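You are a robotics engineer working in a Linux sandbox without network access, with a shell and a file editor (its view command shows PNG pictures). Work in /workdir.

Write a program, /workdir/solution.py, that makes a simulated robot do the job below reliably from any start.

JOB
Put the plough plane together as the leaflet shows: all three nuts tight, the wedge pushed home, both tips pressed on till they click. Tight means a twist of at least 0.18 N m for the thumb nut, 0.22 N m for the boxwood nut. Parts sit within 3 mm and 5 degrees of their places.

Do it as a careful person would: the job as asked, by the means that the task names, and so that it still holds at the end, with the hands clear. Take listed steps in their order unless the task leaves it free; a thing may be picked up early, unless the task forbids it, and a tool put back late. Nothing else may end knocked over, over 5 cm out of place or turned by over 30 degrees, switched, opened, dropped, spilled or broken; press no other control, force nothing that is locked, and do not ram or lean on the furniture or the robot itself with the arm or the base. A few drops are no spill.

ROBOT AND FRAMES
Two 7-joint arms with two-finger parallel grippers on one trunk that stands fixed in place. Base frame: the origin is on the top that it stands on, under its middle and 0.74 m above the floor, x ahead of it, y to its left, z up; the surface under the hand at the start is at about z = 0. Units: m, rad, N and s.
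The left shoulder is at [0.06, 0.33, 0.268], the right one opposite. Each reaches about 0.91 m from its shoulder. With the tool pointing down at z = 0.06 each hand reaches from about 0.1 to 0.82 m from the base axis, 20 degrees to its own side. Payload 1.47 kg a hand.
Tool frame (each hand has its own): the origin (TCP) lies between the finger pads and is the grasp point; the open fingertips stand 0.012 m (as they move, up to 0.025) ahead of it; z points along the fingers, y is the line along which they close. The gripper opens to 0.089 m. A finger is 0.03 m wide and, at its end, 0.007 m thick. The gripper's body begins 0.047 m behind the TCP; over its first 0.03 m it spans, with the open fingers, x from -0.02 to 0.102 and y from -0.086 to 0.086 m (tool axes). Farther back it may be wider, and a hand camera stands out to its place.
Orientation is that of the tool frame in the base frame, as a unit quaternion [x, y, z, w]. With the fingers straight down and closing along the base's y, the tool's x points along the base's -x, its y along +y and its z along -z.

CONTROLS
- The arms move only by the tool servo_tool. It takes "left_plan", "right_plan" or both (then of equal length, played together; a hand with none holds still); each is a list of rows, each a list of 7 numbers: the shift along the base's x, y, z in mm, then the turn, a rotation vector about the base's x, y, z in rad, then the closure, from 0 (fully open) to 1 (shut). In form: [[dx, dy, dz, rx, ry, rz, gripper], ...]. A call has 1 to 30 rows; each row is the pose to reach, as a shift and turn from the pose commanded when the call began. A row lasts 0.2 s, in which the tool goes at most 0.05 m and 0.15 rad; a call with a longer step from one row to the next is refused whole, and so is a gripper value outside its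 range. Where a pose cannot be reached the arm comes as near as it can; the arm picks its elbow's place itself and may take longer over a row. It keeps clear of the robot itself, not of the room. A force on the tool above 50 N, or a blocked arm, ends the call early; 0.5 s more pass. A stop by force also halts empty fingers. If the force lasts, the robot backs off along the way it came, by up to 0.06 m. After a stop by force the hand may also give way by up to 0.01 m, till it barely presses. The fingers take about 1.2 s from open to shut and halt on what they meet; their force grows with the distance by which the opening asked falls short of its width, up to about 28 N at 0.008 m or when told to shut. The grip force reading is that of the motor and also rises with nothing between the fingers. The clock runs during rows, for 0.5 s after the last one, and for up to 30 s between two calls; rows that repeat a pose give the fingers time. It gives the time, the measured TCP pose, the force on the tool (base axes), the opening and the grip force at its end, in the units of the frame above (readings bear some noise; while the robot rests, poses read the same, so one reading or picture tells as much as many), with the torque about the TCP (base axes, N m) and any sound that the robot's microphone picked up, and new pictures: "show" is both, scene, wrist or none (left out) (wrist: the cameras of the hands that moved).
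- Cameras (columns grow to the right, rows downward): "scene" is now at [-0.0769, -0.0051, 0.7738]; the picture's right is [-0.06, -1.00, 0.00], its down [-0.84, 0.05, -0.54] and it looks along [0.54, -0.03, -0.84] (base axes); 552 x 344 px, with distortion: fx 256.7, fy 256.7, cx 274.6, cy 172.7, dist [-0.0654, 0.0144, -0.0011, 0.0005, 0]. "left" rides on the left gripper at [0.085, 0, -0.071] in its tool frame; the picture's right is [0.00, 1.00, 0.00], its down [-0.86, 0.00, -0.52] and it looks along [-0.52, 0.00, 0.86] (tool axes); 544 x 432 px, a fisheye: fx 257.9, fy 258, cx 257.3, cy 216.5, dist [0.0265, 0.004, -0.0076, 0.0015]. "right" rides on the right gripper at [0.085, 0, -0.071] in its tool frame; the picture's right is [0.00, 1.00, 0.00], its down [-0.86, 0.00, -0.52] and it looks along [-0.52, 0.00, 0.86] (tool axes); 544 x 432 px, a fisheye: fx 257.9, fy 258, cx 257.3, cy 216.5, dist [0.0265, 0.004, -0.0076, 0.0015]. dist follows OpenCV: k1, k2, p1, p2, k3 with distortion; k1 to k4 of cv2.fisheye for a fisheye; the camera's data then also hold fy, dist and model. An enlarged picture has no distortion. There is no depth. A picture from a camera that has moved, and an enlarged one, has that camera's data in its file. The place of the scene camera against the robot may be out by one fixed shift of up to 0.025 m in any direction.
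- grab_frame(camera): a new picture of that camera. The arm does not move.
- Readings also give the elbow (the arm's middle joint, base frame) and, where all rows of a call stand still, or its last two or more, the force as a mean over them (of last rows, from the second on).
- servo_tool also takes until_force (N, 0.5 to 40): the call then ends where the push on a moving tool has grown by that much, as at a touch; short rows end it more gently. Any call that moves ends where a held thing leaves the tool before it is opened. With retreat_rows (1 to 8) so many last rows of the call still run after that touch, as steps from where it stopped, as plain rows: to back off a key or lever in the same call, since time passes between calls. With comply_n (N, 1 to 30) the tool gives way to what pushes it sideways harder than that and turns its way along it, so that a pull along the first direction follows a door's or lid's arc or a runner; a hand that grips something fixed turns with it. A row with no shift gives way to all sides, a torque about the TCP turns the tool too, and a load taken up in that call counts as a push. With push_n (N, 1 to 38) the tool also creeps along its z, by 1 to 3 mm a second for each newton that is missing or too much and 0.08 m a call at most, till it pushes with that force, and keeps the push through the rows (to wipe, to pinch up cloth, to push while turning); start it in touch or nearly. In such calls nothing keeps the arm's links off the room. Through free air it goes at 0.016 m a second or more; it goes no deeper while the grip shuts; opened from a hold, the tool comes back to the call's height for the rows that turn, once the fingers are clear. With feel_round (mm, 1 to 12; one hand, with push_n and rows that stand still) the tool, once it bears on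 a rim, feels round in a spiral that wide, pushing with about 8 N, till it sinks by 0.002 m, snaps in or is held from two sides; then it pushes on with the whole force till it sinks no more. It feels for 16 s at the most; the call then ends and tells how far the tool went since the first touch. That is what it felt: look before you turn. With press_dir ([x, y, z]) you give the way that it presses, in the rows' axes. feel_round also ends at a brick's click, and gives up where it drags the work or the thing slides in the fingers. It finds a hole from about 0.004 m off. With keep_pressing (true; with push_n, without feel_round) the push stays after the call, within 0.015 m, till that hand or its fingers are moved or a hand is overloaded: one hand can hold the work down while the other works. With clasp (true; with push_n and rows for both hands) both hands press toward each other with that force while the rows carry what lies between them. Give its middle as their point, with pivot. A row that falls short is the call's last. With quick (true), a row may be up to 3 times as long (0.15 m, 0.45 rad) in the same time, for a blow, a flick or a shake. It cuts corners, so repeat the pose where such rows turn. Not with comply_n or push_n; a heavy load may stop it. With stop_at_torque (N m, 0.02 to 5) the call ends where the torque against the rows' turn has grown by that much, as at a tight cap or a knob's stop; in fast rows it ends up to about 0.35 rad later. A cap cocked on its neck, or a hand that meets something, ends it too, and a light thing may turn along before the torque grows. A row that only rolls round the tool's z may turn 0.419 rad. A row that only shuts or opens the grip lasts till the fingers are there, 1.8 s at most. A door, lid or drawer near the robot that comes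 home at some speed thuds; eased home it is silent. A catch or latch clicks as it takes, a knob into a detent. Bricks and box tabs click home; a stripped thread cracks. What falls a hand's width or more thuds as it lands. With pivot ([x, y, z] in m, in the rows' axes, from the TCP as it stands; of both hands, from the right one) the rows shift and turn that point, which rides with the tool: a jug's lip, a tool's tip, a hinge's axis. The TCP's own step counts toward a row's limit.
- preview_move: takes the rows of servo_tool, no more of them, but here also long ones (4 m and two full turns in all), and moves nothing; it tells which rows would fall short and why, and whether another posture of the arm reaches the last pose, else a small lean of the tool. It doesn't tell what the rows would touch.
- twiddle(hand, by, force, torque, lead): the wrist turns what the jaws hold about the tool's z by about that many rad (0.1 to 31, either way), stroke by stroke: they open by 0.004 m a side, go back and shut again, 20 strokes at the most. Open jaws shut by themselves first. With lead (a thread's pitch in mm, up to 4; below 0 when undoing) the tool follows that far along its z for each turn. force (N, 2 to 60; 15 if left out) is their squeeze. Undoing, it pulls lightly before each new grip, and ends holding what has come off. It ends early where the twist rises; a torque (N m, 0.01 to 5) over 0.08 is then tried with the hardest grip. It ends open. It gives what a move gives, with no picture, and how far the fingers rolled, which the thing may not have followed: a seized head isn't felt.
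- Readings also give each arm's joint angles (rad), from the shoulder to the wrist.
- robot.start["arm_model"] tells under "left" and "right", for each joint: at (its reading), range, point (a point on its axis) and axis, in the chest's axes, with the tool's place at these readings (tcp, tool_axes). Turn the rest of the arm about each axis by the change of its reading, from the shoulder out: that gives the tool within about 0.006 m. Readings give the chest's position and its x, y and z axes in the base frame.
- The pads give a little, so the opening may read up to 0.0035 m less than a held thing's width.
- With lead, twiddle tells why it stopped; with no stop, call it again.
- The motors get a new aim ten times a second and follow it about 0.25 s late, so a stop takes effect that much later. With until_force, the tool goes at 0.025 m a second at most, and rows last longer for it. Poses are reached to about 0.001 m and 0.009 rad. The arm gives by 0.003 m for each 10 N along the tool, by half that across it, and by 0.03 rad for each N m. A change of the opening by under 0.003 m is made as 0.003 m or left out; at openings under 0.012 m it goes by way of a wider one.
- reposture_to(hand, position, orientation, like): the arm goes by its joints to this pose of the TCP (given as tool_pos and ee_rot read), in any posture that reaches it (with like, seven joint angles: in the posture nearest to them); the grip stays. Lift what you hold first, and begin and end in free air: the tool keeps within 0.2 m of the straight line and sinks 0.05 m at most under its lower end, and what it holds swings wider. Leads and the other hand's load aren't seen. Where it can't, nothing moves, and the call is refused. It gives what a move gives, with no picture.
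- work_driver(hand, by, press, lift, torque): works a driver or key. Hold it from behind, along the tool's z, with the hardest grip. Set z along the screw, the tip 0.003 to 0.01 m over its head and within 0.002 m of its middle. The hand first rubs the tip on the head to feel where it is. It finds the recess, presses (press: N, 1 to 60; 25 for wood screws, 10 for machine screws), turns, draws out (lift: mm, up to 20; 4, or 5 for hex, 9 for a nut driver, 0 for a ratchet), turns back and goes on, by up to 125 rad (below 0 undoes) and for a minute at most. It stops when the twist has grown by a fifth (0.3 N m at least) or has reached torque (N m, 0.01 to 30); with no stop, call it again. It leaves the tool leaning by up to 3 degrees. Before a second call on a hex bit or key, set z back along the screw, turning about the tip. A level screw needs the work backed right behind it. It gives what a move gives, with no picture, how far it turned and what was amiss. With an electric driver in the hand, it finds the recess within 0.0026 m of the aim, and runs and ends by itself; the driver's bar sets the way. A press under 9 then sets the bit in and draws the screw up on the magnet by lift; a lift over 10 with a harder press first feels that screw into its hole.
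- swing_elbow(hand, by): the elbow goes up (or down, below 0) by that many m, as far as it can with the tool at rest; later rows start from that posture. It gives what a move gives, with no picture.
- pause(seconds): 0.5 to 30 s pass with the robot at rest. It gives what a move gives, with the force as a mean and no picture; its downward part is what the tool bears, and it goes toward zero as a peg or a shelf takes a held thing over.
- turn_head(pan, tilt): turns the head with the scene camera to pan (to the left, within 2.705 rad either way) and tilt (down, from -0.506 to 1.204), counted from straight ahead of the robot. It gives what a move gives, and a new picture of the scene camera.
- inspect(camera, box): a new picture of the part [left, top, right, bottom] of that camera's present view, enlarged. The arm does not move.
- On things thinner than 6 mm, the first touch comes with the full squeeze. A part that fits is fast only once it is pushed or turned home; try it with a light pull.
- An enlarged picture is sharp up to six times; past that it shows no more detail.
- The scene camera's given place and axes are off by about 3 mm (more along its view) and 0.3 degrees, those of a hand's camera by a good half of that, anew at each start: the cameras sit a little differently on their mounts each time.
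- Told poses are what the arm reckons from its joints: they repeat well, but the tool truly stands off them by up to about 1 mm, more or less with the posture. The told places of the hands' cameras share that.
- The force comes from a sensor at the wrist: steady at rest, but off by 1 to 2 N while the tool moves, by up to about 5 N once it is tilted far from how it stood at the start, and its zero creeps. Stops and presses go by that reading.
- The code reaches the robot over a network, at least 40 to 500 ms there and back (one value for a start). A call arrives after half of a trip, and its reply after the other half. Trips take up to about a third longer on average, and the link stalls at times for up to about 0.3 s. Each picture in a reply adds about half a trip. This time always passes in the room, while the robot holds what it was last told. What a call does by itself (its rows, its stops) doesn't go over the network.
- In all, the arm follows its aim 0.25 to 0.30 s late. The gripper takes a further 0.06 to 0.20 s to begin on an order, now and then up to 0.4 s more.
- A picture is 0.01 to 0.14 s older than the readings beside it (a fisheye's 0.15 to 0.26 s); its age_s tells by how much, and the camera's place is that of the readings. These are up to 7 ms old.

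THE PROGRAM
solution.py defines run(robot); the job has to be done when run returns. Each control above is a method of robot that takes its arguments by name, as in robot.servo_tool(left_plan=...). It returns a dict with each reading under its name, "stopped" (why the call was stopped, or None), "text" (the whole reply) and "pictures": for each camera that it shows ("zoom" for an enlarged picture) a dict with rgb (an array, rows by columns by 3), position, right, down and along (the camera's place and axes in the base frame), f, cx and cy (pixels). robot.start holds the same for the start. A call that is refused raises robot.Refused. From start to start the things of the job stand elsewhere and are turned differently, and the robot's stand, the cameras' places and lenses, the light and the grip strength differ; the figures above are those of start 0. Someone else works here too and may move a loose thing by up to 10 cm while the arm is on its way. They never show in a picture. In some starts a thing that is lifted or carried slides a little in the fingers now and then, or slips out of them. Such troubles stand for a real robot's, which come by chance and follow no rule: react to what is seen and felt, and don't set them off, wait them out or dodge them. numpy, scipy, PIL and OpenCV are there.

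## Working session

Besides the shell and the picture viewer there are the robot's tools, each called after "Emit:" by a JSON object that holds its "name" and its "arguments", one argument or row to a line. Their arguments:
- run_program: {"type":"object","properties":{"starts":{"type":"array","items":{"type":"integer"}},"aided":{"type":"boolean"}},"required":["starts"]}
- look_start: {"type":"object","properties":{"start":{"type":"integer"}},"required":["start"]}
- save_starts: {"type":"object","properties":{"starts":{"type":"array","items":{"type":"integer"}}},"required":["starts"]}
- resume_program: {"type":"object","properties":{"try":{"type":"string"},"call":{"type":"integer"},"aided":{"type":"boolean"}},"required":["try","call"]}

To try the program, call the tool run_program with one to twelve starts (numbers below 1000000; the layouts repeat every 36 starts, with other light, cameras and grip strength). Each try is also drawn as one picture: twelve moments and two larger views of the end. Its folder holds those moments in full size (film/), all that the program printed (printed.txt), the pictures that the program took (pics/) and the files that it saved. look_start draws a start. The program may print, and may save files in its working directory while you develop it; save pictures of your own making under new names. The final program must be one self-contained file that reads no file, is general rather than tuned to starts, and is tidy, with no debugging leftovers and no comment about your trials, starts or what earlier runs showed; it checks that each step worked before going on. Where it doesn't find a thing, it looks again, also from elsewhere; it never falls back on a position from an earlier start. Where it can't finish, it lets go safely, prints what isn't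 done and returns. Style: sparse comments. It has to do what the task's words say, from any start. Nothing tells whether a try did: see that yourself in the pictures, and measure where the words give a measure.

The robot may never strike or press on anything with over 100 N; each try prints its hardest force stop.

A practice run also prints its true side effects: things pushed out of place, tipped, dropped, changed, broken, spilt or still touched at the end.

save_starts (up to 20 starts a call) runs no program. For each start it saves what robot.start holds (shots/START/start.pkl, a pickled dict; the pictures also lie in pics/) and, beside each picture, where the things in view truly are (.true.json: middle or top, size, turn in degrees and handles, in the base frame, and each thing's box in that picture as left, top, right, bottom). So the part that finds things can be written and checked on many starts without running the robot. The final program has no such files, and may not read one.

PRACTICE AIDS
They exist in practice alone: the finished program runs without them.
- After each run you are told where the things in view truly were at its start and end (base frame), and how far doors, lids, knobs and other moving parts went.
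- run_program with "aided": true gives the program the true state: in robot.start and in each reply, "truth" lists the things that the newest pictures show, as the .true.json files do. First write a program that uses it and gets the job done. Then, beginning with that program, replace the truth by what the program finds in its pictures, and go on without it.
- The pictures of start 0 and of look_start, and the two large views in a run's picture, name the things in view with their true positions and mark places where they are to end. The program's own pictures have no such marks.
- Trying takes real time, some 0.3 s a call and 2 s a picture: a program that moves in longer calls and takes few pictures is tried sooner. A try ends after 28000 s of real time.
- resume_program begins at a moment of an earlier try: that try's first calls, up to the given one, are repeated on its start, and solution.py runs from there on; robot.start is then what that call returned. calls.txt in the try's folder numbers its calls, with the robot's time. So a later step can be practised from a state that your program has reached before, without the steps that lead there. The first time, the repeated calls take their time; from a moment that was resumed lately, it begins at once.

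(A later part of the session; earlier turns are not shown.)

```bash
cd /workdir && cat dev/f_find.py dev/g_plan.py
```

```text
# ---------------------------------------------------------------- finding things

class Chart:
    """What the pictures from one place show, laid out on the table's plane."""

    def __init__(self, views, middle, half, cell, things=(), balls=()):
        self.views, self.eye, self.cell = views, views[0].pose.p, cell
        n = int(np.ceil(half / cell / 2))
        self.size = 4 * n
        self.corner = middle[:2] - 2 * n * cell
        axis = (4 * np.arange(n) + 1.5) * cell
        ground = grid(self.corner[0] + axis, self.corner[1] + axis, [0]).reshape(n, n, 3)
        image, best = np.zeros((self.size, self.size, 3), np.float32), np.zeros((self.size, self.size), np.float32)
        for view in views:
            uv = view.project(ground)
            frame = vec(*view.rgb.shape[1::-1])
            inner = np.minimum(uv, frame - 1 - uv).min(-1) * view.inside(uv)
            blur = 0.4 * cell / view.pixel(middle)
            rgb = cv2.GaussianBlur(view.rgb, (0, 0), blur) if blur > 0.5 else view.rgb
            uv, inner = (cv2.resize(x.astype(np.float32), best.shape) for x in (uv, inner))
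            inner[cv2.erode(inner, np.ones((7, 7))) <= 0] = 0
            image[inner > best] = np.log(cv2.remap(rgb, uv, None, cv2.INTER_LINEAR)[inner > best] + 8.0)
            best = np.maximum(best, inner)
        self.open = (best > 0) & ~self.cover([*things, *views[0].blockers], balls)
        self.edges = self.directions(image) * (cv2.erode(best, np.ones((7, 7))) > 0)
        r, g, b = np.moveaxis(image - self.background(image), -1, 0)
        light = (r + g + b) / 3
        tints = {"red": r - g > 0.16, "yellow": (g - b > 0.13) & (r - g < 0.22),
                 "white": (light > 0.22) & (g - b < 0.16), "dark": (light < -0.28) & (r - g < 0.14)}
        tints["brass"] = tints["yellow"] | tints["white"]
        self.tint = {name: mask & self.open for name, mask in tints.items()}

    def background(self, image):
        size = (max(8, int(self.size * self.cell / 0.006)),) * 2
        small, seen = (cv2.resize(x, size, interpolation=cv2.INTER_AREA) for x in (image, self.open.astype(np.float32)))
        seen = seen > 0.99
        ground = usual = np.median(small[seen], 0) if seen.any() else np.zeros(3)
        for limit in (0.5, 0.25, 0.15):
            d = small - ground
            weight = (seen & (np.abs(d.mean(2)) < limit) & (np.ptp(d, axis=2) < 0.2)).astype(np.float32)[..., None]
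            total, share = (ndimage.gaussian_filter(x, (5, 5, 0)) for x in (small * weight, weight))
            ground = (total + 0.002 * usual) / (share + 0.002)
        return cv2.resize(ground.astype(np.float32), self.open.shape)

    @staticmethod
    def directions(image):
        """For eight directions, how clearly an edge runs that way near each cell."""
        gx, gy = (cv2.Sobel(cv2.GaussianBlur(image, (0, 0), 0.7), cv2.CV_32F, dy, 1 - dy) / 8 for dy in (0, 1))
        xx, yy, xy = (gx * gx).sum(2), (gy * gy).sum(2), (gx * gy).sum(2)
        strength, normal = np.sqrt(xx + yy), 0.5 * np.arctan2(2 * xy, xx - yy)
        strength = np.maximum(strength - 0.02, 0) / (strength + 0.05)
        return np.array([cv2.GaussianBlur(cv2.dilate(strength * np.maximum(0, -np.cos(2 * (normal - a))) ** 2, np.ones((2, 2))), (0, 0), 0.8)
                         for a in np.arange(8, dtype=np.float32) * np.float32(np.pi / 8)])

    def cells(self, points):
        """Where the sight lines through these points meet the table."""
        stretch = self.eye[2] / np.maximum(self.eye[2] - points[..., 2:], 0.03 * self.eye[2])
        return (self.eye[:2] + (points[..., :2] - self.eye[:2]) * stretch - self.corner) / self.cell

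    def cover(self, things, balls=()):
        mask = np.zeros((self.size, self.size), np.uint8)
        patches = [face for shape, pose in things for face in pose(shape.faces)]
        for ball in balls:
            across = Rotation.align_vectors([ball[:3] - self.eye], [UP])[0].apply([level(a) for a in ROUND[::2]])
            patches += [ball[:3] + 1.1 * ball[3] * across] * bool(norm(ball[:3] - self.eye) > 2 * ball[3])
        for patch in patches:
            if patch[:, 2].min() < self.eye[2]:
                cv2.fillConvexPoly(mask, np.rint(self.cells(patch)[:, ::-1]).astype(np.int32), 1)
        return mask > 0

    def spots(self, mask, grow):
        near = cv2.dilate(mask.astype(np.uint8), np.ones((2 * int(grow / self.cell) + 1,) * 2))
        found = np.argwhere(near[::2, ::2]) * 2 * self.cell + self.corner
        return np.c_[found, np.zeros(len(found))]

    def scan(self, shape, rests, spots, count, apart):
        """The most promising poses of a shape that lies in one of these ways at one of these spots."""
        if not len(spots):
            return []
        best, which = np.zeros(len(spots)), np.zeros(len(spots), int)
        groups = np.unique(np.floor(spots[:, :2] / (0.3 * self.eye[2])) @ [1000, 1], return_inverse=True)[1]
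        for group in range(groups.max() + 1):
            chosen = np.flatnonzero(groups == group)
            centre = spots[chosen].mean(0)
            offsets = ((spots[chosen] - centre)[:, :2] / self.cell).astype(np.float32)
            for i, rest in enumerate(rests):
                pose = rest.shifted(centre)
                points, along = shape.samples(pose.inv()(self.eye), 4 * self.cell)
                every = len(points) // 100 + 1
                points, along = pose(points[::every]), along[::every] @ pose.m.T
                at = self.cells(points)
                way = self.cells(points + 1e-4 * along) - at
                layer = np.rint(np.arctan2(way[:, 1], way[:, 0]) * 8 / np.pi).astype(int) % 8
                stretch = (self.eye[2] / (self.eye[2] - points[:, 2:])).astype(np.float32)
                at = np.clip((at + 0.5).astype(np.float32) + offsets[:, None] * stretch, 0, self.size - 1).astype(np.int32)
                seen = self.open[at[..., 0], at[..., 1]]
                score = (self.edges[layer, at[..., 0], at[..., 1]] * seen).sum(1) / np.maximum(seen.sum(1), 0.7 * len(points))
                better = chosen[score > best[chosen]]
                which[better], best[better] = i, score[score > best[chosen]]
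        out = []
        while len(out) < count and best.max() > 0.12:
            i = np.argmax(best)
            out.append(rests[which[i]].shifted(spots[i]))
            self.scores = getattr(self, 'scores', []) + [best[i]]  #DBG
            best[norm(spots - spots[i]) < apart] = 0
        return out

    def facing(self, point, radius):
        """The pictures that are needed to take in this place."""
        room = [np.minimum(uv, vec(*v.rgb.shape[1::-1]) - uv).min() * v.pixel(point) for v in self.views for uv in [v.project(point)]]
        order = np.argsort(room)[::-1]
        return [self.views[i] for i in (order[:1] if max(room) > radius else order[:3]) if room[i] > -radius]


def turns(count, middle=(0, 0, 0)):
    return [flat([0, 0, 0], a) * Pose(-np.array(middle) * [1, 1, 0]) for a in np.arange(count) * 2 * np.pi / count]


def fixture(chart, shape, rests, spots, things=(), rise=0.0):
    """The best pose of a large fixed thing, and its support."""
    size = norm(np.ptp(shape.faces.reshape(-1, 3), axis=0)) / 2
    return best_of(fit(chart.facing(pose.p, size), shape, pose, 3 * chart.cell, 3 * chart.cell / size, rise, others=things)
                   for pose in chart.scan(shape, rests, spots, 3, 0.02))


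def lies(kind, cell, fallen):
    """For each way of lying on the table, upright first, a part's poses at the origin in all its turns."""
    return [[turn * rest for turn in turns(max(24, int(2.5 * kind.radius / cell)) if kind.spins(rest) else 1)]
            for rest in [kind.laid(np.eye(3))] + kind.falls * fallen]


def propped(kind):
    """The ways in which a part may lie with one side, or all of it, on something else."""
    out = []
    for rest in turns(1 if kind.round else 24, kind.middle):
        out += [rest.shifted(UP * z) for z in (0.008, 0.016)]
        for tilted in (rest.turned(level(a) * tilt, np.zeros(3)) for a in ROUND[::3] for tilt in (0.25, 0.48)):
            out.append(tilted.shifted(-UP * tilted(kind.corners)[:, 2].min()))
    return out


def candidates(chart, room, kind, count, rests, loose=False):
    """Poses at which a part of this kind may lie in one of these ways, each with its merit."""
    spots = chart.spots(cv2.erode(chart.tint[kind.colour].astype(np.uint8), np.ones((2, 2))), 0.012)
    spots = spots[room.far_things(spots) > 0.005]
    if not loose:
        spots = spots[room.near_things(spots + 0.003 * UP, table=False) > 0.004]
    out = []
    for pose in chart.scan(kind.shape, rests, spots, count, 0.004 if loose else 0.012):
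        views = chart.facing(pose(kind.middle), kind.radius)
        pose, support = fit(views, kind.shape, pose, 3 * chart.cell, kind.spins(pose) * 3 * chart.cell / kind.radius,
                            0.004 * loose, 0.15 * loose, room.shapes(), whole=0.6)
        part, patch = Part(kind, pose), chart.cover([(kind.shape, pose)])
        seen = (patch & chart.open).sum() / max(1, patch.sum())
        mistakes = sum(p.kind is kind and norm(p.middle - part.middle) < 0.01 for p in room.lost)
        if room.near_things(part.corners).min() > -0.005:
            out.append(((support - 0.08 * (loose + part.fallen + max(0, mistakes - 1))) * min(1.0, 0.4 + seen), kind, pose, chart))
    return out


def detect(views, middle, half, wanted, room, balls=()):
    """Add to the room the parts, at most so many of each kind, that these pictures show."""
    cells = {kind: 0.0025 if kind is STOCK else 0.0012 for kind in wanted}
    charts = {cell: Chart(views, middle, half, cell, room.shapes(RACK), balls) for cell in set(cells.values())}
    pool, found = [], []
    for kind, count in wanted.items():
        for rests in lies(kind, cells[kind], room.mislaid(kind)):
            pool += candidates(charts[cells[kind]], room, kind, 2 * count + 4, rests)
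    for late in (False, True):
        for kind in wanted if late else ():
            if (kind is STOP or room.mislaid(kind)) and sum(p.kind is kind for p in found) < wanted[kind]:
                pool += candidates(charts[cells[kind]], room, kind, 4, propped(kind), True)
        for merit, kind, pose, chart in sorted(pool, key=lambda c: -c[0] - 3 * c[1].radius):
            if merit < (0.5 if late else 0.62 if kind is not STOP else 9) or sum(p.kind is kind for p in found) >= wanted[kind]:
                continue
            patch = chart.cover([(kind.shape, pose)])
            share = chart.tint[kind.colour][patch].sum() / max((patch & chart.open).sum(), 0.5 * patch.sum(), 1)
            note('cand', kind.name, pose.p, round(merit, 2), round(share, 2))  #DBG
            if share > (0.18 if kind is TIP else 0.35):
                found.append(Part(kind, pose))
                found[-1].support = merit  #DBG
                for other in charts.values():
                    taken = cv2.dilate(other.cover([(kind.shape, pose)]).astype(np.uint8), np.ones((3, 3))) > 0
                    other.tint = {name: mask & ~taken for name, mask in other.tint.items()}
    room.parts += found


# ---------------------------------------------------------------- choosing grips

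SLACK, WIDE = 0.008, 0.026
STANCES = [(lean, 0) for lean in (0, .15, .3, .5, .7, .9, 1.1, -.25, -.5)] + [(0, edge) for edge in (.006, -.006, .011, -.011)]
LEANS = (0, .3, .6, .9, 1.1, 1.25, -.3, -.5)
TILTS = [pointing(0, lean) for lean in LEANS] + [rot(side * X) @ pointing(0) for side in (.5, -.5, .75, -.75, .95, -.95)]


class Grasp:
    """A hand, its pose in the frame of the part that it takes, and the part's width there.

    For a part that has fallen over, `lie` is the pose in which it is to be let go.
    """

    def __init__(self, hand, tool, width, stance=None, lie=None):
        self.hand, self.tool, self.width, self.stance, self.lie = hand, tool, width, stance, lie


def from_above(grip, floor, yaw, lean, edge):
    point, _, width, low = grip
    m = pointing(yaw, lean)
    edge -= 0.015 * np.clip(lean / 0.8, -1, 1)
    height = max(low, floor + np.clip(low, 0.0003, 0.0015) + (0.015 - abs(edge)) * abs(np.sin(lean)))
    return Pose(point + UP * height - m @ [edge, 0, finger_reach(width)], m)


def way_out(m):
    """The direction in which a hand with these axes leaves a part: upward and back, between the pads."""
    return unit(UP - m[..., 2] - m[..., 1] * m[..., 2, 1:2])


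def backed(pose, by=0.045):
    return pose.shifted(way_out(pose.m) * by)


def rate(rig, h, poses, width, skip=None):
    """How awkward each pose is for this hand; infinite where it cannot go."""
    cost = np.full(len(poses), np.inf)
    p, m = stacked(poses)
    spare = np.minimum(*(rig.hand_clearance(h, p + way_out(m) * d, m, width, skip) for d in (0, 0.015)))
    for swivel in (0.0, 0.45, -0.45, 0.9):
        todo = np.flatnonzero((spare > 0) & (cost > 0.6 * abs(swivel) + 0.5))
        if len(todo):
            q, sound = rig.arms[h].postures([poses[i] for i in todo], swivel)
            todo, q = todo[sound], q[sound]
        if len(todo):
            room = rig.clearance(h, q, width, other=False)
            price = (0.12 * q[:, 6] ** 2 + 0.6 * abs(swivel) + 20 * np.maximum(0, 0.04 - room)
                     + 2 * np.maximum(0, 0.9 - q[:, 3]) + np.where(room < 0.014, np.inf, 0))
            cost[todo] = np.minimum(cost[todo], price)
    return cost + 300 * np.maximum(0, 0.005 - spare)


def blind(room, part, poses):
    """Whether something hides the part from the camera of a hand that is about to come down to each pose."""
    eyes = np.array([backed(x)(CAMERA.p) for x in poses])
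    lines = part.middle + np.linspace(0.1, 0.7, 13)[:, None, None] * (eyes - part.middle)
    return room.near_things(lines, part).min(0) < 0.002


def reach_costs(rig, h, part, tools, width, skip=None):
    poses = [part.pose * tool for tool in tools]
    walled = rig.room.fence.inv()(rig.arms[h].shoulder)[1] > 0.15
    return rate(rig, h, poses, width + SLACK, skip) + 1.2 * blind(rig.room, part, poses) + 0.4 * walled


def grasps(rig, part, grips, stances):
    """The workable grasps on an upright part, each with its cost."""
    out, floor = [], -part.pose.p[2] if part.kind is WASHER else 0.0
    for h in HANDS:
        for rank, grip in enumerate(grips):
            options = [Grasp(h, from_above(grip, floor, yaw, *stance), grip[2], (rank, *stance))
                       for yaw in (ROUND if grip[1] is None else [grip[1]]) for stance in stances]
            costs = reach_costs(rig, h, part, [g.tool for g in options], grip[2], part)
            out += [(cost + np.abs(g.stance) @ [0.15, 1.5, 75], g) for cost, g in zip(costs, options) if cost < np.inf]
    return sorted(out, key=lambda pair: pair[0])


def righting(kind, tool, width):
    """The pose in which a part in this hold is best let go so that it topples upright, or toward that, and its cost."""
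    balls = hand_balls(width + WIDE)
    lies = [kind.laid(m @ tool.m.T) for m in TILTS]
    drops = np.maximum(0, 0.002 - vec(*(((lie * tool)(balls[:, :3])[:, 2] - balls[:, 3]).min() for lie in lies)))
    costs = 40 * drops + [2 * kind.upset(-lie.m[2]) + 50 * lie(kind.middle)[2] + 0.2 * Pose(m=m).tilt for lie, m in zip(lies, TILTS)]
    best = np.argmin(costs)
    return lies[best].shifted(UP * drops[best]), costs[best]


def pinches(rig, part):
    """The workable grasps on a part that has fallen over, each with its cost."""
    out, down = [], -part.pose.m[2]
    for point, axis, width in part.kind.pinches:
        slant, options = abs(axis @ down), []
        if slant > (0.14 if part.kind.round else 0.93):
            continue
        balls, z = hand_balls(width + SLACK), unit(down - axis * (axis @ down))
        for y, lean, (edge, depth, _) in product((axis, -axis), LEANS, grid([0, -.006, .006, -.011, .011], [.003, .007], [0])):
            m = np.c_[np.cross(y, z), y, z] @ rot(lean * Y)
            tool = Pose(point - m @ [edge, 0, finger_reach(width) - depth], m)
            if ((part.pose * tool)(balls[:, :3])[:, 2] - balls[:, 3]).min() > 0.0003:
                lie, cost = righting(part.kind, tool, width)
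                options.append((cost + 0.6 * abs(lean) + slant + 30 * abs(edge) - 50 * depth, tool, lie))
        options = sorted(options, key=lambda option: option[0])[:40]
        for h in HANDS if options else ():
            costs = reach_costs(rig, h, part, [tool for _, tool, _ in options], width)
            out += [(cost + price, Grasp(h, tool, width, lie=lie)) for cost, (price, tool, lie) in zip(costs, options) if cost < np.inf]
    return sorted(out, key=lambda pair: pair[0])
```

```bash
cd /workdir && sed -n 1,420p dev/h_job.py
```

```text
# ---------------------------------------------------------------- the hands

class Hands:
    """Parks and moves the two arms, one at a time."""

    def __init__(self, robot):
        self.rig = Rig(robot)
        self.room = self.rig.room
        self.hand = None
        self.parked, self.calibrated = set(), set()
        self.grasp = self.carried = None
        self.chance = np.random.default_rng(0)

    @property
    def free_hand(self):
        """The hand that is farther from the wall."""
        return min(HANDS, key=lambda h: self.room.fence.inv()(self.rig.arms[h].shoulder)[1])

    def park(self, h):
        if h in self.parked:
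            return
        rig, arm = self.rig, self.rig.arms[h]
        bearings = arm.side * vec(0.6, 0.3, 0, 0.9, -0.25, 1.3, 1.7)
        spots = [Pose(arm.shoulder + reach * level(b) + rise * UP, pointing(b))
                 for reach, rise in ((0.33, 0.17), (0.36, 0.09)) for b in bearings]
        costs = rate(rig, h, spots, OPEN) + 0.08 * np.arange(len(spots))
        self.go(h, [(spots[i], ()) for i in np.argsort(costs) if costs[i] < np.inf])
        self.parked.add(h)
        rig.resting[h] = rig.body(h)

    def use(self, h):
        self.park(opposite(h))
        if h not in self.calibrated and h in self.parked:
            self.calibrate(h)
        self.parked.discard(h)
        self.hand = h

    def calibrate(self, h):
        """Find how the hand's camera truly sits, from where it sees the open fingertips."""
        rig = self.rig
        if rig.width(h) < OPEN - 0.002:
            rig.grip(h, OPEN)
        views = [rig.zoom(h, rig.pose(h)([0, y, 0.003]), 0.06) for y in (-0.047, 0.047)]
        tool = rig.pose(h)
        for view in views:
            view.blockers = []
        axes = tool.m @ CAMERA.m
        seen, support = best_of(fit(views, fingertip_shape(0.0888), tool.shifted(axes[:, 2] * depth), 0.007, rise=0.003, axes=axes)
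                                for depth in (0, 0.003, -0.003, 0.006, -0.006))
        log('calib', h, -tool.inv()(seen.p) / MM, support)  #DBG
        if support > 0.75:
            rig.lens_error[h] = -tool.inv()(seen.p)
            self.calibrated.add(h)

    def go(self, h, options):
        """Travel to the first goal to which there is a clear way, and tell which it was."""
        rig, shoulder = self.rig, self.rig.arms[h].shoulder
        bearing = heading(self.room.fence.p - shoulder)
        for via in (None, Pose((shoulder + 0.42 * level(bearing)) * [1, 1, 0] + 0.22 * UP, pointing(bearing))):
            if via is not None and options:
                log('via')  #DBG
                dump(self, 'noway', h=h, options=[((g.p, g.m), [(x.p, x.m) for x in then]) for g, then in options])  #DBG
                rig.travel(h, via)
            for i, (goal, then) in enumerate(options[:8]):
                legs = rig.plan(h, goal, then)
                if legs:
                    rig.travel(h, goal, then, legs)
                    return i
        raise Awkward(f"the {h} arm has no clear way")

    def look_out(self, point, size=0.42):
        """A picture of a place from well above it, with the hand that gets there best."""
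        rig, options = self.rig, {}
        for h in HANDS:
            poses = [Pose(point * [1, 1, 0] + 0.2 * UP - back * level(a), pointing(a, -lean))
                     for back, lean in ((0, 0), (-0.05, 0.1), (0.15, -0.6)) for a in ROUND[::2]]
            costs = rate(rig, h, poses, OPEN) + 0.02 * np.arange(len(poses)) + (h != self.hand) * 0.3 + (h != self.free_hand) * 0.4
            options[costs.min()] = h, [(poses[i], ()) for i in np.argsort(costs) if costs[i] < np.inf]
        h, goals = options[min(options)]
        self.use(h)
        self.go(h, goals)
        return rig.zoom(h, point, size)


# ---------------------------------------------------------------- looking

NEEDED = {STOCK: 1, COLLAR: 2, NUT: 2, WASHER: 2, STOP: 1, THUMB: 1, WEDGE: 1, TIP: 2}


class Eyes(Hands):
    """Keeps the room's picture up to date."""

    def find_fence(self):
        """Find the fence with the head's camera, and set that camera right by those of the hands."""
        rig, room = self.rig, self.room
        seen = next(filter(None, (self.spot_fence(pan) for pan in (None, 0.0, 0.5, -0.5))), None)
        if seen is None:
            raise Failed("the fence is nowhere to be seen")
        room.fence = flat(seen.p * [1, 1, 0], seen.yaw)
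        fits = [fit([rig.zoom(h, room.fence.p, 0.36)], FENCE, room.fence, 0.03, 0.02) for h in HANDS]
        log('fence', seen.p, [(x.p, round(s, 2)) for x, s in fits])  #DBG
        places = [pose.p for pose, support in fits if support > 0.55]
        if not places:
            pose, support = fit([self.look_out(room.fence.p)], FENCE, room.fence, 0.03, 0.02)
            places = [pose.p if support > 0.4 else room.fence.p]
        room.fence = flat(np.mean(places, 0), seen.yaw)
        rig.lens_error["scene"] = room.fence.p - seen.p

    def spot_fence(self, pan):
        rig = self.rig
        if pan is not None:
            rig.turn_head(pan, 1.0)
        chart = Chart([rig.lens["scene"]], vec(0.45, 0, 0), 0.6, 0.004)
        for pose in chart.scan(FENCE, turns(80), chart.spots(chart.tint["red"], 0.012), 3, 0.04):
            view = rig.zoom("scene", pose.p, 0.3)
            pose = fit([view], FENCE, pose, 0.012, 0.08)[0]
            pose, support = fit([view], FENCE, pose, 0.004, 0.01, rise=0.015)
            if support > 0.55:
                return pose

    def missing(self):
        counts = {kind: count - sum(p.kind is kind for p in self.room.parts) for kind, count in NEEDED.items()}
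        return {kind: count for kind, count in counts.items() if count > 0}

    def survey(self, wide=False):
        """Look the table over with the head's camera, the arms out of the way."""
        rig, room = self.rig, self.room
        for h in (opposite(self.free_hand), self.free_hand):
            self.park(h)
        spots = grid([-.36, -.12, .12, .36], [-.55, -.18, .18, .55] if wide else [-.18, .18], [0])
        spots = flat(room.fence.p, heading(rig.lens["scene"].told.m[:, 2]))(spots)
        views = [rig.zoom("scene", spot, 0.3) for spot in spots if room.far_things(spot + 0.3 * UP) > -0.1]
        balls = rig.balls()
        if room.leaflet is None:
            chart = Chart(views, room.fence([0, 0.25, 0]), 0.75, 0.004, room.shapes(), balls)
            rests = [flat([0, 0, 0], room.fence.yaw + a) for a in np.arange(-0.3, 0.31, 0.02)]
            pose, support = fixture(chart, LEAFLET, rests, room.fence(grid(np.arange(-.3, .3, .008), np.arange(.12, .32, .008), [0])))
            log('leaflet', pose and pose.p, support)  #DBG
            room.leaflet = pose if support > 0.45 else None
        if room.rack is None:
            chart = Chart(views, room.fence.p, 0.5, 0.0025, room.shapes(), balls)
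            pose, support = fixture(chart, RACK, turns(80, [0.055, 0, 0]), chart.spots(chart.tint["red"] | chart.tint["yellow"], 0.008))
            log('rack', pose and pose.p, support)  #DBG
            room.rack = pose if support > 0.45 else None
        self.notice(views, room.fence.p, 0.75 if wide else 0.55, balls)

    def notice(self, views, middle, half, balls):
        """Add the missing parts that these pictures show."""
        room = self.room
        for peg in (room.rack * peg for peg in PEGS if room.rack is not None):
            if WASHER in self.missing() and all(norm(p.pose.p - peg.p) > 0.01 for p in room.parts):
                pose, support = best_of(fit([v], WASHER.shape, peg, 0.005) for v in views if v.inside(v.project(peg.p), 15))
                room.parts += [Part(WASHER, pose)] * bool(support > 0.6)
        detect(views, middle, half, self.missing(), room, balls)
        log('noticed', *[f'{p.kind.name} {p.pose.p / MM} {getattr(p, "support", 0):.2f};' for p in room.parts if not p.fitted], 'missing', [k.name for k in self.missing()])  #DBG

    def search(self, near=None, kind=None):
        """Look from one place after another till no part of this kind, or none at all, is missing."""
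        rig, room = self.rig, self.room
        away = unit((room.fence.p - rig.lens["scene"].told.p) * [1, 1, 0])
        hidden_places = [room.fence.p + 0.17 * away, vec(0.17, 0, 0)]
        everywhere = room.fence(grid([0, -.28, .28], [.13, -.15], [0]))
        for place in [near] * (near is not None) + ["table", *hidden_places] + ["wide", *everywhere] * (kind is not None):
            if not (kind in self.missing() if kind else self.missing()):
                return
            try:
                if isinstance(place, str):
                    self.survey(place == "wide")
                else:
                    self.notice([self.look_out(place)], place, 0.25, rig.balls([opposite(self.hand)]))
            except Failed as trouble:
                print(f"Could not look there: {trouble}.")

    def lose(self, part, why):
        self.room.forget(part)
        raise Missing(part, why)

    def close_look(self, part):
        """Measure a part that lies under the hand, and its neighbours."""
        rig, room, kind, h = self.rig, self.room, part.kind, self.hand
        view = rig.zoom(h, part.middle, max(0.125, 2 * kind.radius + 0.05))
        pose, support = fit([view], kind.shape, part.pose, 0.011, 0.12 * kind.spins(part.pose), others=room.shapes(part))
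        if kind is STOP or room.mislaid(kind):
            pose, support = self.lie_of(part, view, pose)
        log('look', kind.name, (pose.p - part.pose.p) / MM, np.degrees(wrap(pose.yaw - part.pose.yaw)), support, 'tilt', np.degrees(np.arccos(np.clip(pose.m[2, 2], -1, 1))), truth_note(rig, kind, pose))  #DBG
        overlay(view, 'look', [(kind.shape, pose, room.shapes(part))])  #DBG
        if support < 0.45:
            self.lose(part, "is not where it was")
        part.pose = pose
        for other in room.parts:
            if other is not part and not other.fitted and other.distance(part.corners).min() < 0.04:
                pose, support = fit([view], other.kind.shape, other.pose, 0.006, 0.03 * other.kind.spins(other.pose), others=room.shapes(other))
                other.pose = pose if support > 0.55 else other.pose

    def lie_of(self, part, view, pose):
        """The pose of a part that may be propped up on something, or have fallen over, and its support."""
        room, kind, others = self.room, part.kind, self.room.shapes(part)
        cell = max(0.0012, kind.radius / 60)
        chart = Chart([view], part.middle, kind.radius + 0.075, cell, room.shapes(part, RACK, *room.parts))
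        spots = part.middle * [1, 1, 0] + grid(*[np.arange(-.036, .037, 2 * cell)] * 2, [0])

        def judged(guess, loose):
            for reach in (0.004, 0.002) if loose else (0.006,):
                guess, support = fit([view], kind.shape, guess, reach, 0.12 * kind.spins(guess), 0.006 * loose, 0.2 * loose, others, whole=0.7)
            contact = room.near_things(guess(kind.corners), part, not loose).min()
            log('   lie', loose, np.degrees(np.arccos(np.clip(guess.m[2, 2], -1, 1))), support, contact / MM)  #DBG
            return guess, support * (-0.006 < contact < 0.02) - 0.06 * loose - 0.03 * Part(kind, guess).fallen

        guesses = [flat(pose(kind.middle) * [1, 1, 0], pose.yaw) * kind.laid(np.eye(3))] + [pose] * part.fallen
        for rests in lies(kind, cell, True) if room.mislaid(kind) else ():
            guesses += chart.scan(kind.shape, rests, spots, 3, 0.004)
        fits = [judged(guess, False) for guess in guesses]
        if best_of(fits)[1] < (0.72 if kind is STOP else 0.55):
            fits += [judged(guess, True) for guess in [pose, *chart.scan(kind.shape, propped(kind), spots, 5, 0.004)]]
        return best_of(fits)


# ---------------------------------------------------------------- taking and carrying

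class Carrier(Eyes):
    def take(self, part, choose):
        """Pick the part up with the best of the grasps that `choose` offers."""
        rig = self.rig
        for attempt in range(4):
            options = choose()
            if not options:
                raise Failed(f"no hand can get at the {part.kind.name}")
            h, expected = options[0].hand, part.pose
            options = [g for g in options if g.hand == h]
            self.use(h)
            grasp = options[self.go(h, [(backed(part.pose * g.tool), [part.pose * g.tool]) for g in options])]
            if abs(rig.width(h) - grasp.width - SLACK) > 0.002:
                rig.grip(h, grasp.width + SLACK)
            if not blind(self.room, part, [part.pose * grasp.tool])[0]:
                self.close_look(part)
            goal = part.pose * grasp.tool
            off, angle = expected.gap(part.pose)
            if off < 0.012 and angle < 0.12 and rate(rig, h, [goal], grasp.width + SLACK, part)[0] < np.inf:
                break
        else:
            raise Failed(f"the {part.kind.name} cannot be made out")
        reply = rig.follow(h, steps(rig.pose(h), backed(goal, 0.03)) + steps(backed(goal, 0.03), goal, 0.006), until_force=6)
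        if not reply["stopped"]:
            rig.grip(h, 0)
        if not 0.75 * grasp.width - 0.002 < rig.width(h) < grasp.width + 0.003:
            rig.grip(h, max(rig.width(h) + 0.004, grasp.width + SLACK))
            rig.move(h, backed(goal))
            self.lose(part, "was not caught by the fingers")
        self.carried, self.grasp, part.held = part, grasp, True
        balls = part.kind.balls()
        rig.load[h] = np.c_[grasp.tool.inv()(balls[:, :3]), balls[:, 3]]
        rig.least_width[h] = 0.75 * grasp.width - 0.002

    def let_go(self, slack=SLACK):
        rig, h, part = self.rig, self.hand, self.carried
        part.pose, part.held = rig.pose(h) * self.grasp.tool.inv(), False
        rig.load[h], rig.least_width[h], self.carried = np.zeros((0, 4)), -1.0, None
        rig.grip(h, self.grasp.width + slack)
        return part

    def put_down(self, worth):
        """Set the part down on a free spot; `worth` tells what it would cost to take it up from there."""
        rig, room, h, grasp, kind = self.rig, self.room, self.hand, self.grasp, self.carried.kind
        lie, margin, slack = (grasp.lie, 0.05, WIDE) if grasp.lie else (Pose(), 0.028, SLACK)
        tool, rest = lie * grasp.tool, lie if kind.upset(-lie.m[2]) > 0.5 else Pose()
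        origin = rig.pose(h) * tool.inv()
        spots = room.fence(grid(np.arange(-.36, .37, .03), np.arange(-.24, .2, .03), [0]))
        spots = spots[np.argsort(0.5 * norm(spots - origin.p) + np.abs(norm(spots - rig.arms[self.free_hand].shoulder) - 0.56))]
        found, outline = [], lie(kind.corners[::len(kind.corners) // 40 + 1])
        for spot in spots:
            places = [flat(spot, origin.yaw + turn) for turn in (0, .5, -.5, 1, -1, 1.5, -1.5, 2.2, -2.2, 3)]
            points = np.array([x(outline) for x in places])
            free = (room.near_things(points, table=False).min(1) > margin) & (room.far_things(points).min(1) > margin + 0.022)
            places = [x for x, ok in zip(places, free) if ok]
            if not places or any(norm(spot - x.p) < 0.05 for _, x in found):
                continue
            costs = rate(rig, h, [x * tool for x in places], grasp.width + slack) + 0.03 * np.arange(len(places))
            found += [(0.4 * costs[i] + worth(Part(kind, places[i] * rest)), places[i]) for i in np.argsort(costs)[:2] if costs[i] < np.inf]
            if len(found) > 15 or any(cost < 0.8 for cost, _ in found):
                break
        places = [x for _, x in sorted(found, key=lambda pair: pair[0])]
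        while places:
            place = places.pop(self.go(h, [((x * tool).shifted(0.025 * UP), [x * tool]) for x in places]))
            goal = place * tool
            rig.move(h, goal.shifted(-0.001 * UP), 0.004, until_force=4)
            if (rig.pose(h).p - goal.p)[2] < 0.008:
                part = self.let_go(slack)
                part.pose = place * lie
                if grasp.lie:
                    rig.shift(h, -0.045 * goal.m[:, 2] * [1, 1, 0], step=0.008)
                rig.move(h, backed(rig.pose(h)))
                if grasp.lie:
                    room.forget(part)
                    self.search(place.p, kind)
                return
        raise Failed(f"there is no free spot for the {kind.name}")


# ---------------------------------------------------------------- the job

class Seat:
    """Where a part belongs in the fence's frame, from where it gets there, and how it is begun and finished."""

    def __init__(self, kind, place, depth, begin, finish, yaw=0.0, way=UP):
        self.kind, self.pose, self.depth, self.way = kind, flat(place, yaw), depth, way
        self.begin, self.finish = begin, finish
        self.on_stock = kind in (STOP, THUMB, WEDGE)
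        self.part = self.place = self.sweep = self.hub = None
        self.tries = self.starts = 0


class Thread:
    """How far a nut runs, its pitch, and the twists at which it is snug, just tight enough and well tight."""

    def __init__(self, run, pitch, snug, least, tight):
        self.run, self.pitch, self.snug, self.least, self.tight = run, pitch, snug, least, tight


THREADS = {THUMB: Thread(0.0062, 0.001, 0.08, 0.19, 0.25), NUT: Thread(0.0102, 0.0018, 0.1, 0.24, 0.3)}
SWEEPS = np.radians([300, 240, 210, 180, 120])
NUDGES = vec([0, 0], [1, 0], [-1, 0], [0, 1], [0, -1], [2, 0], [-2, 0], [3, 0], [-3, 0])
WEDGE_YAW = np.radians(-49.6)


class Job(Carrier):
    def __init__(self, robot):
        super().__init__(robot)
        slide, screw = (self.slide_on, self.tamp), (self.start_nut, self.tighten)

        def on_arms(kind, z, steps):
            return [Seat(kind, [x, 0, z], ARM_TOP - z, *steps) for x in (-ARM_X, ARM_X)]

        self.stock = Seat(STOCK, [0, -0.002, STOCK_SEAT], ARM_TOP - STOCK_SEAT, *slide)
        self.seats = [*on_arms(COLLAR, COLLAR_SEAT, slide), self.stock,
                      Seat(STOP, [0, -0.004, STOCK_TOP - 0.003], 0.013, *slide),
                      Seat(THUMB, [0, -0.004, STOCK_TOP + 0.0027], 0.0073, *screw),
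                      *on_arms(WASHER, STOCK_TOP, slide), *on_arms(NUT, STOCK_TOP + 0.004, screw),
                      Seat(WEDGE, [0.0259, -0.0221, STOCK_SEAT + 0.0095], 0.057, self.enter_wedge, self.drive_wedge, WEDGE_YAW, level(WEDGE_YAW)),
                      *on_arms(TIP, TIP_SEAT, (self.set_tip, self.press_tip))]

    # ------------------------------------------------------------ choosing

    def seatings(self, grasp, seat):
        """The tool's poses with the part on its seat, best first: each with its cost and the turn that a nut gets from there."""
        fence, h = self.room.fence, grasp.hand
        poses = [fence * seat.pose * flat([0, 0, 0], yaw) * grasp.tool for yaw in (ROUND if seat.kind.round else [0])]
        costs = rate(self.rig, h, [x.shifted(fence.m @ seat.way * 0.014) for x in poses], grasp.width + SLACK)
        out = [(cost, x, 0.0) for cost, x in zip(costs, poses)]
        if seat.kind in THREADS:
            bearing = heading(poses[0].p - self.rig.arms[h].shoulder)
            out = []
            for (i, x), sweep in ((a, b) for a in enumerate(poses) for b in SWEEPS):
                ends = heading(x.m[:, 0]) - vec(0, sweep)
                clear_of_shoe = seat.kind is not THUMB or np.abs(np.cos(ends - fence.yaw)).max() < 0.53
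                if clear_of_shoe and abs(wrap(ends.mean() - bearing)) + sweep / 2 < 2.9:
                    out.append((costs[i - int(sweep / 2 / ROUND[1])] + 0.1 * (SWEEPS[0] - sweep), x, sweep))
        return sorted((option for option in out if option[0] < np.inf), key=lambda option: option[0])

    def direct_grasps(self, part, seat):
        """Grasps from which the part can go straight to its seat, with their costs."""
        stances = STANCES[:1] if seat.kind in THREADS else [s for s in STANCES if abs(s[0]) <= 0.3]
        out, known = [], {}
        for cost, g in [] if part.fallen else grasps(self.rig, part, part.kind.grips, stances)[:40]:
            key = g.hand, g.stance
            if key not in known:
                known[key] = min([option[0] for option in self.seatings(g, seat)], default=np.inf)
            out.append((cost + known[key] + 0.15 * (g.hand != self.hand), g))
        return [pair for pair in sorted(out, key=lambda pair: pair[0]) if pair[0] < 2.5]

    def shuffled(self, options, seat):
        """The grasps in the order of their costs, less strictly so after each failure."""
        return [g for _, g in sorted(options, key=lambda pair: pair[0] + 0.3 * seat.tries * self.chance.random())]

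    def shelve(self, kind):
        """Put the carried part where it can well be taken for its seat."""
        seat = next(s for s in self.seats if s.kind is kind and s.part is None)

        def worth(part):
            return min([cost for cost, _ in (pinches(self.rig, part) if part.fallen else self.direct_grasps(part, seat))], default=9)

        try:
            self.put_down(worth)
        except Awkward:
            if self.rig.pose(self.hand)(self.grasp.tool.inv().p)[2] < 0.02:
                self.abandon()
            raise

    def any_grasps(self, part):
        """Grasps that do for moving a part that lies awkwardly, or in the way, to a better spot."""
        return pinches(self.rig, part) if part.fallen else grasps(self.rig, part, part.kind.grips + part.kind.rough, STANCES)

    def pick(self, seat):
        """Get a part for this seat into a hand, or at least nearer to that."""
        room, kind = self.room, seat.kind
        if not any(p.kind is kind and not p.fitted for p in room.parts):
            self.search(kind=kind)
        loose = [p for p in room.parts if not p.fitted]
        part = min((p for p in loose if p.kind is kind), key=lambda p: norm(p.pose.p - room.fence.p), default=None)
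        if part is None:
            raise Hopeless(f"no {kind.name} is to be seen")
        apart = {p: p.distance(part.corners).min() for p in loose if p is not part}
        neighbours = sorted((p for p in apart if apart[p] < 0.04), key=apart.get)
        leaning = [p for p in neighbours if apart[p] < 0.005 and p.pose.tilt > 0.06 and self.any_grasps(p)]
        direct = self.direct_grasps(part, seat)
        log('== pick', kind.name, part.pose.p, [(round(c, 2), g.hand, g.stance[1:]) for c, g in direct[:2]])  #DBG
        if direct and part.pose.tilt < 0.06 and not leaning:
            return self.take(part, lambda: self.shuffled(self.direct_grasps(part, seat), seat))
        movable = next((p for p in [*leaning, part, *neighbours] if self.any_grasps(p)), None)
        if movable is None:
            self.lose(part, "lies where no hand can get at it")
        self.take(movable, lambda: self.shuffled(self.any_grasps(movable), seat))
        self.shelve(movable.kind)

    # ------------------------------------------------------------ measuring at the seat

    def locate(self, seat, view):
        """Update where the seat is, from the edges of what the part goes on."""
        room = self.room
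```

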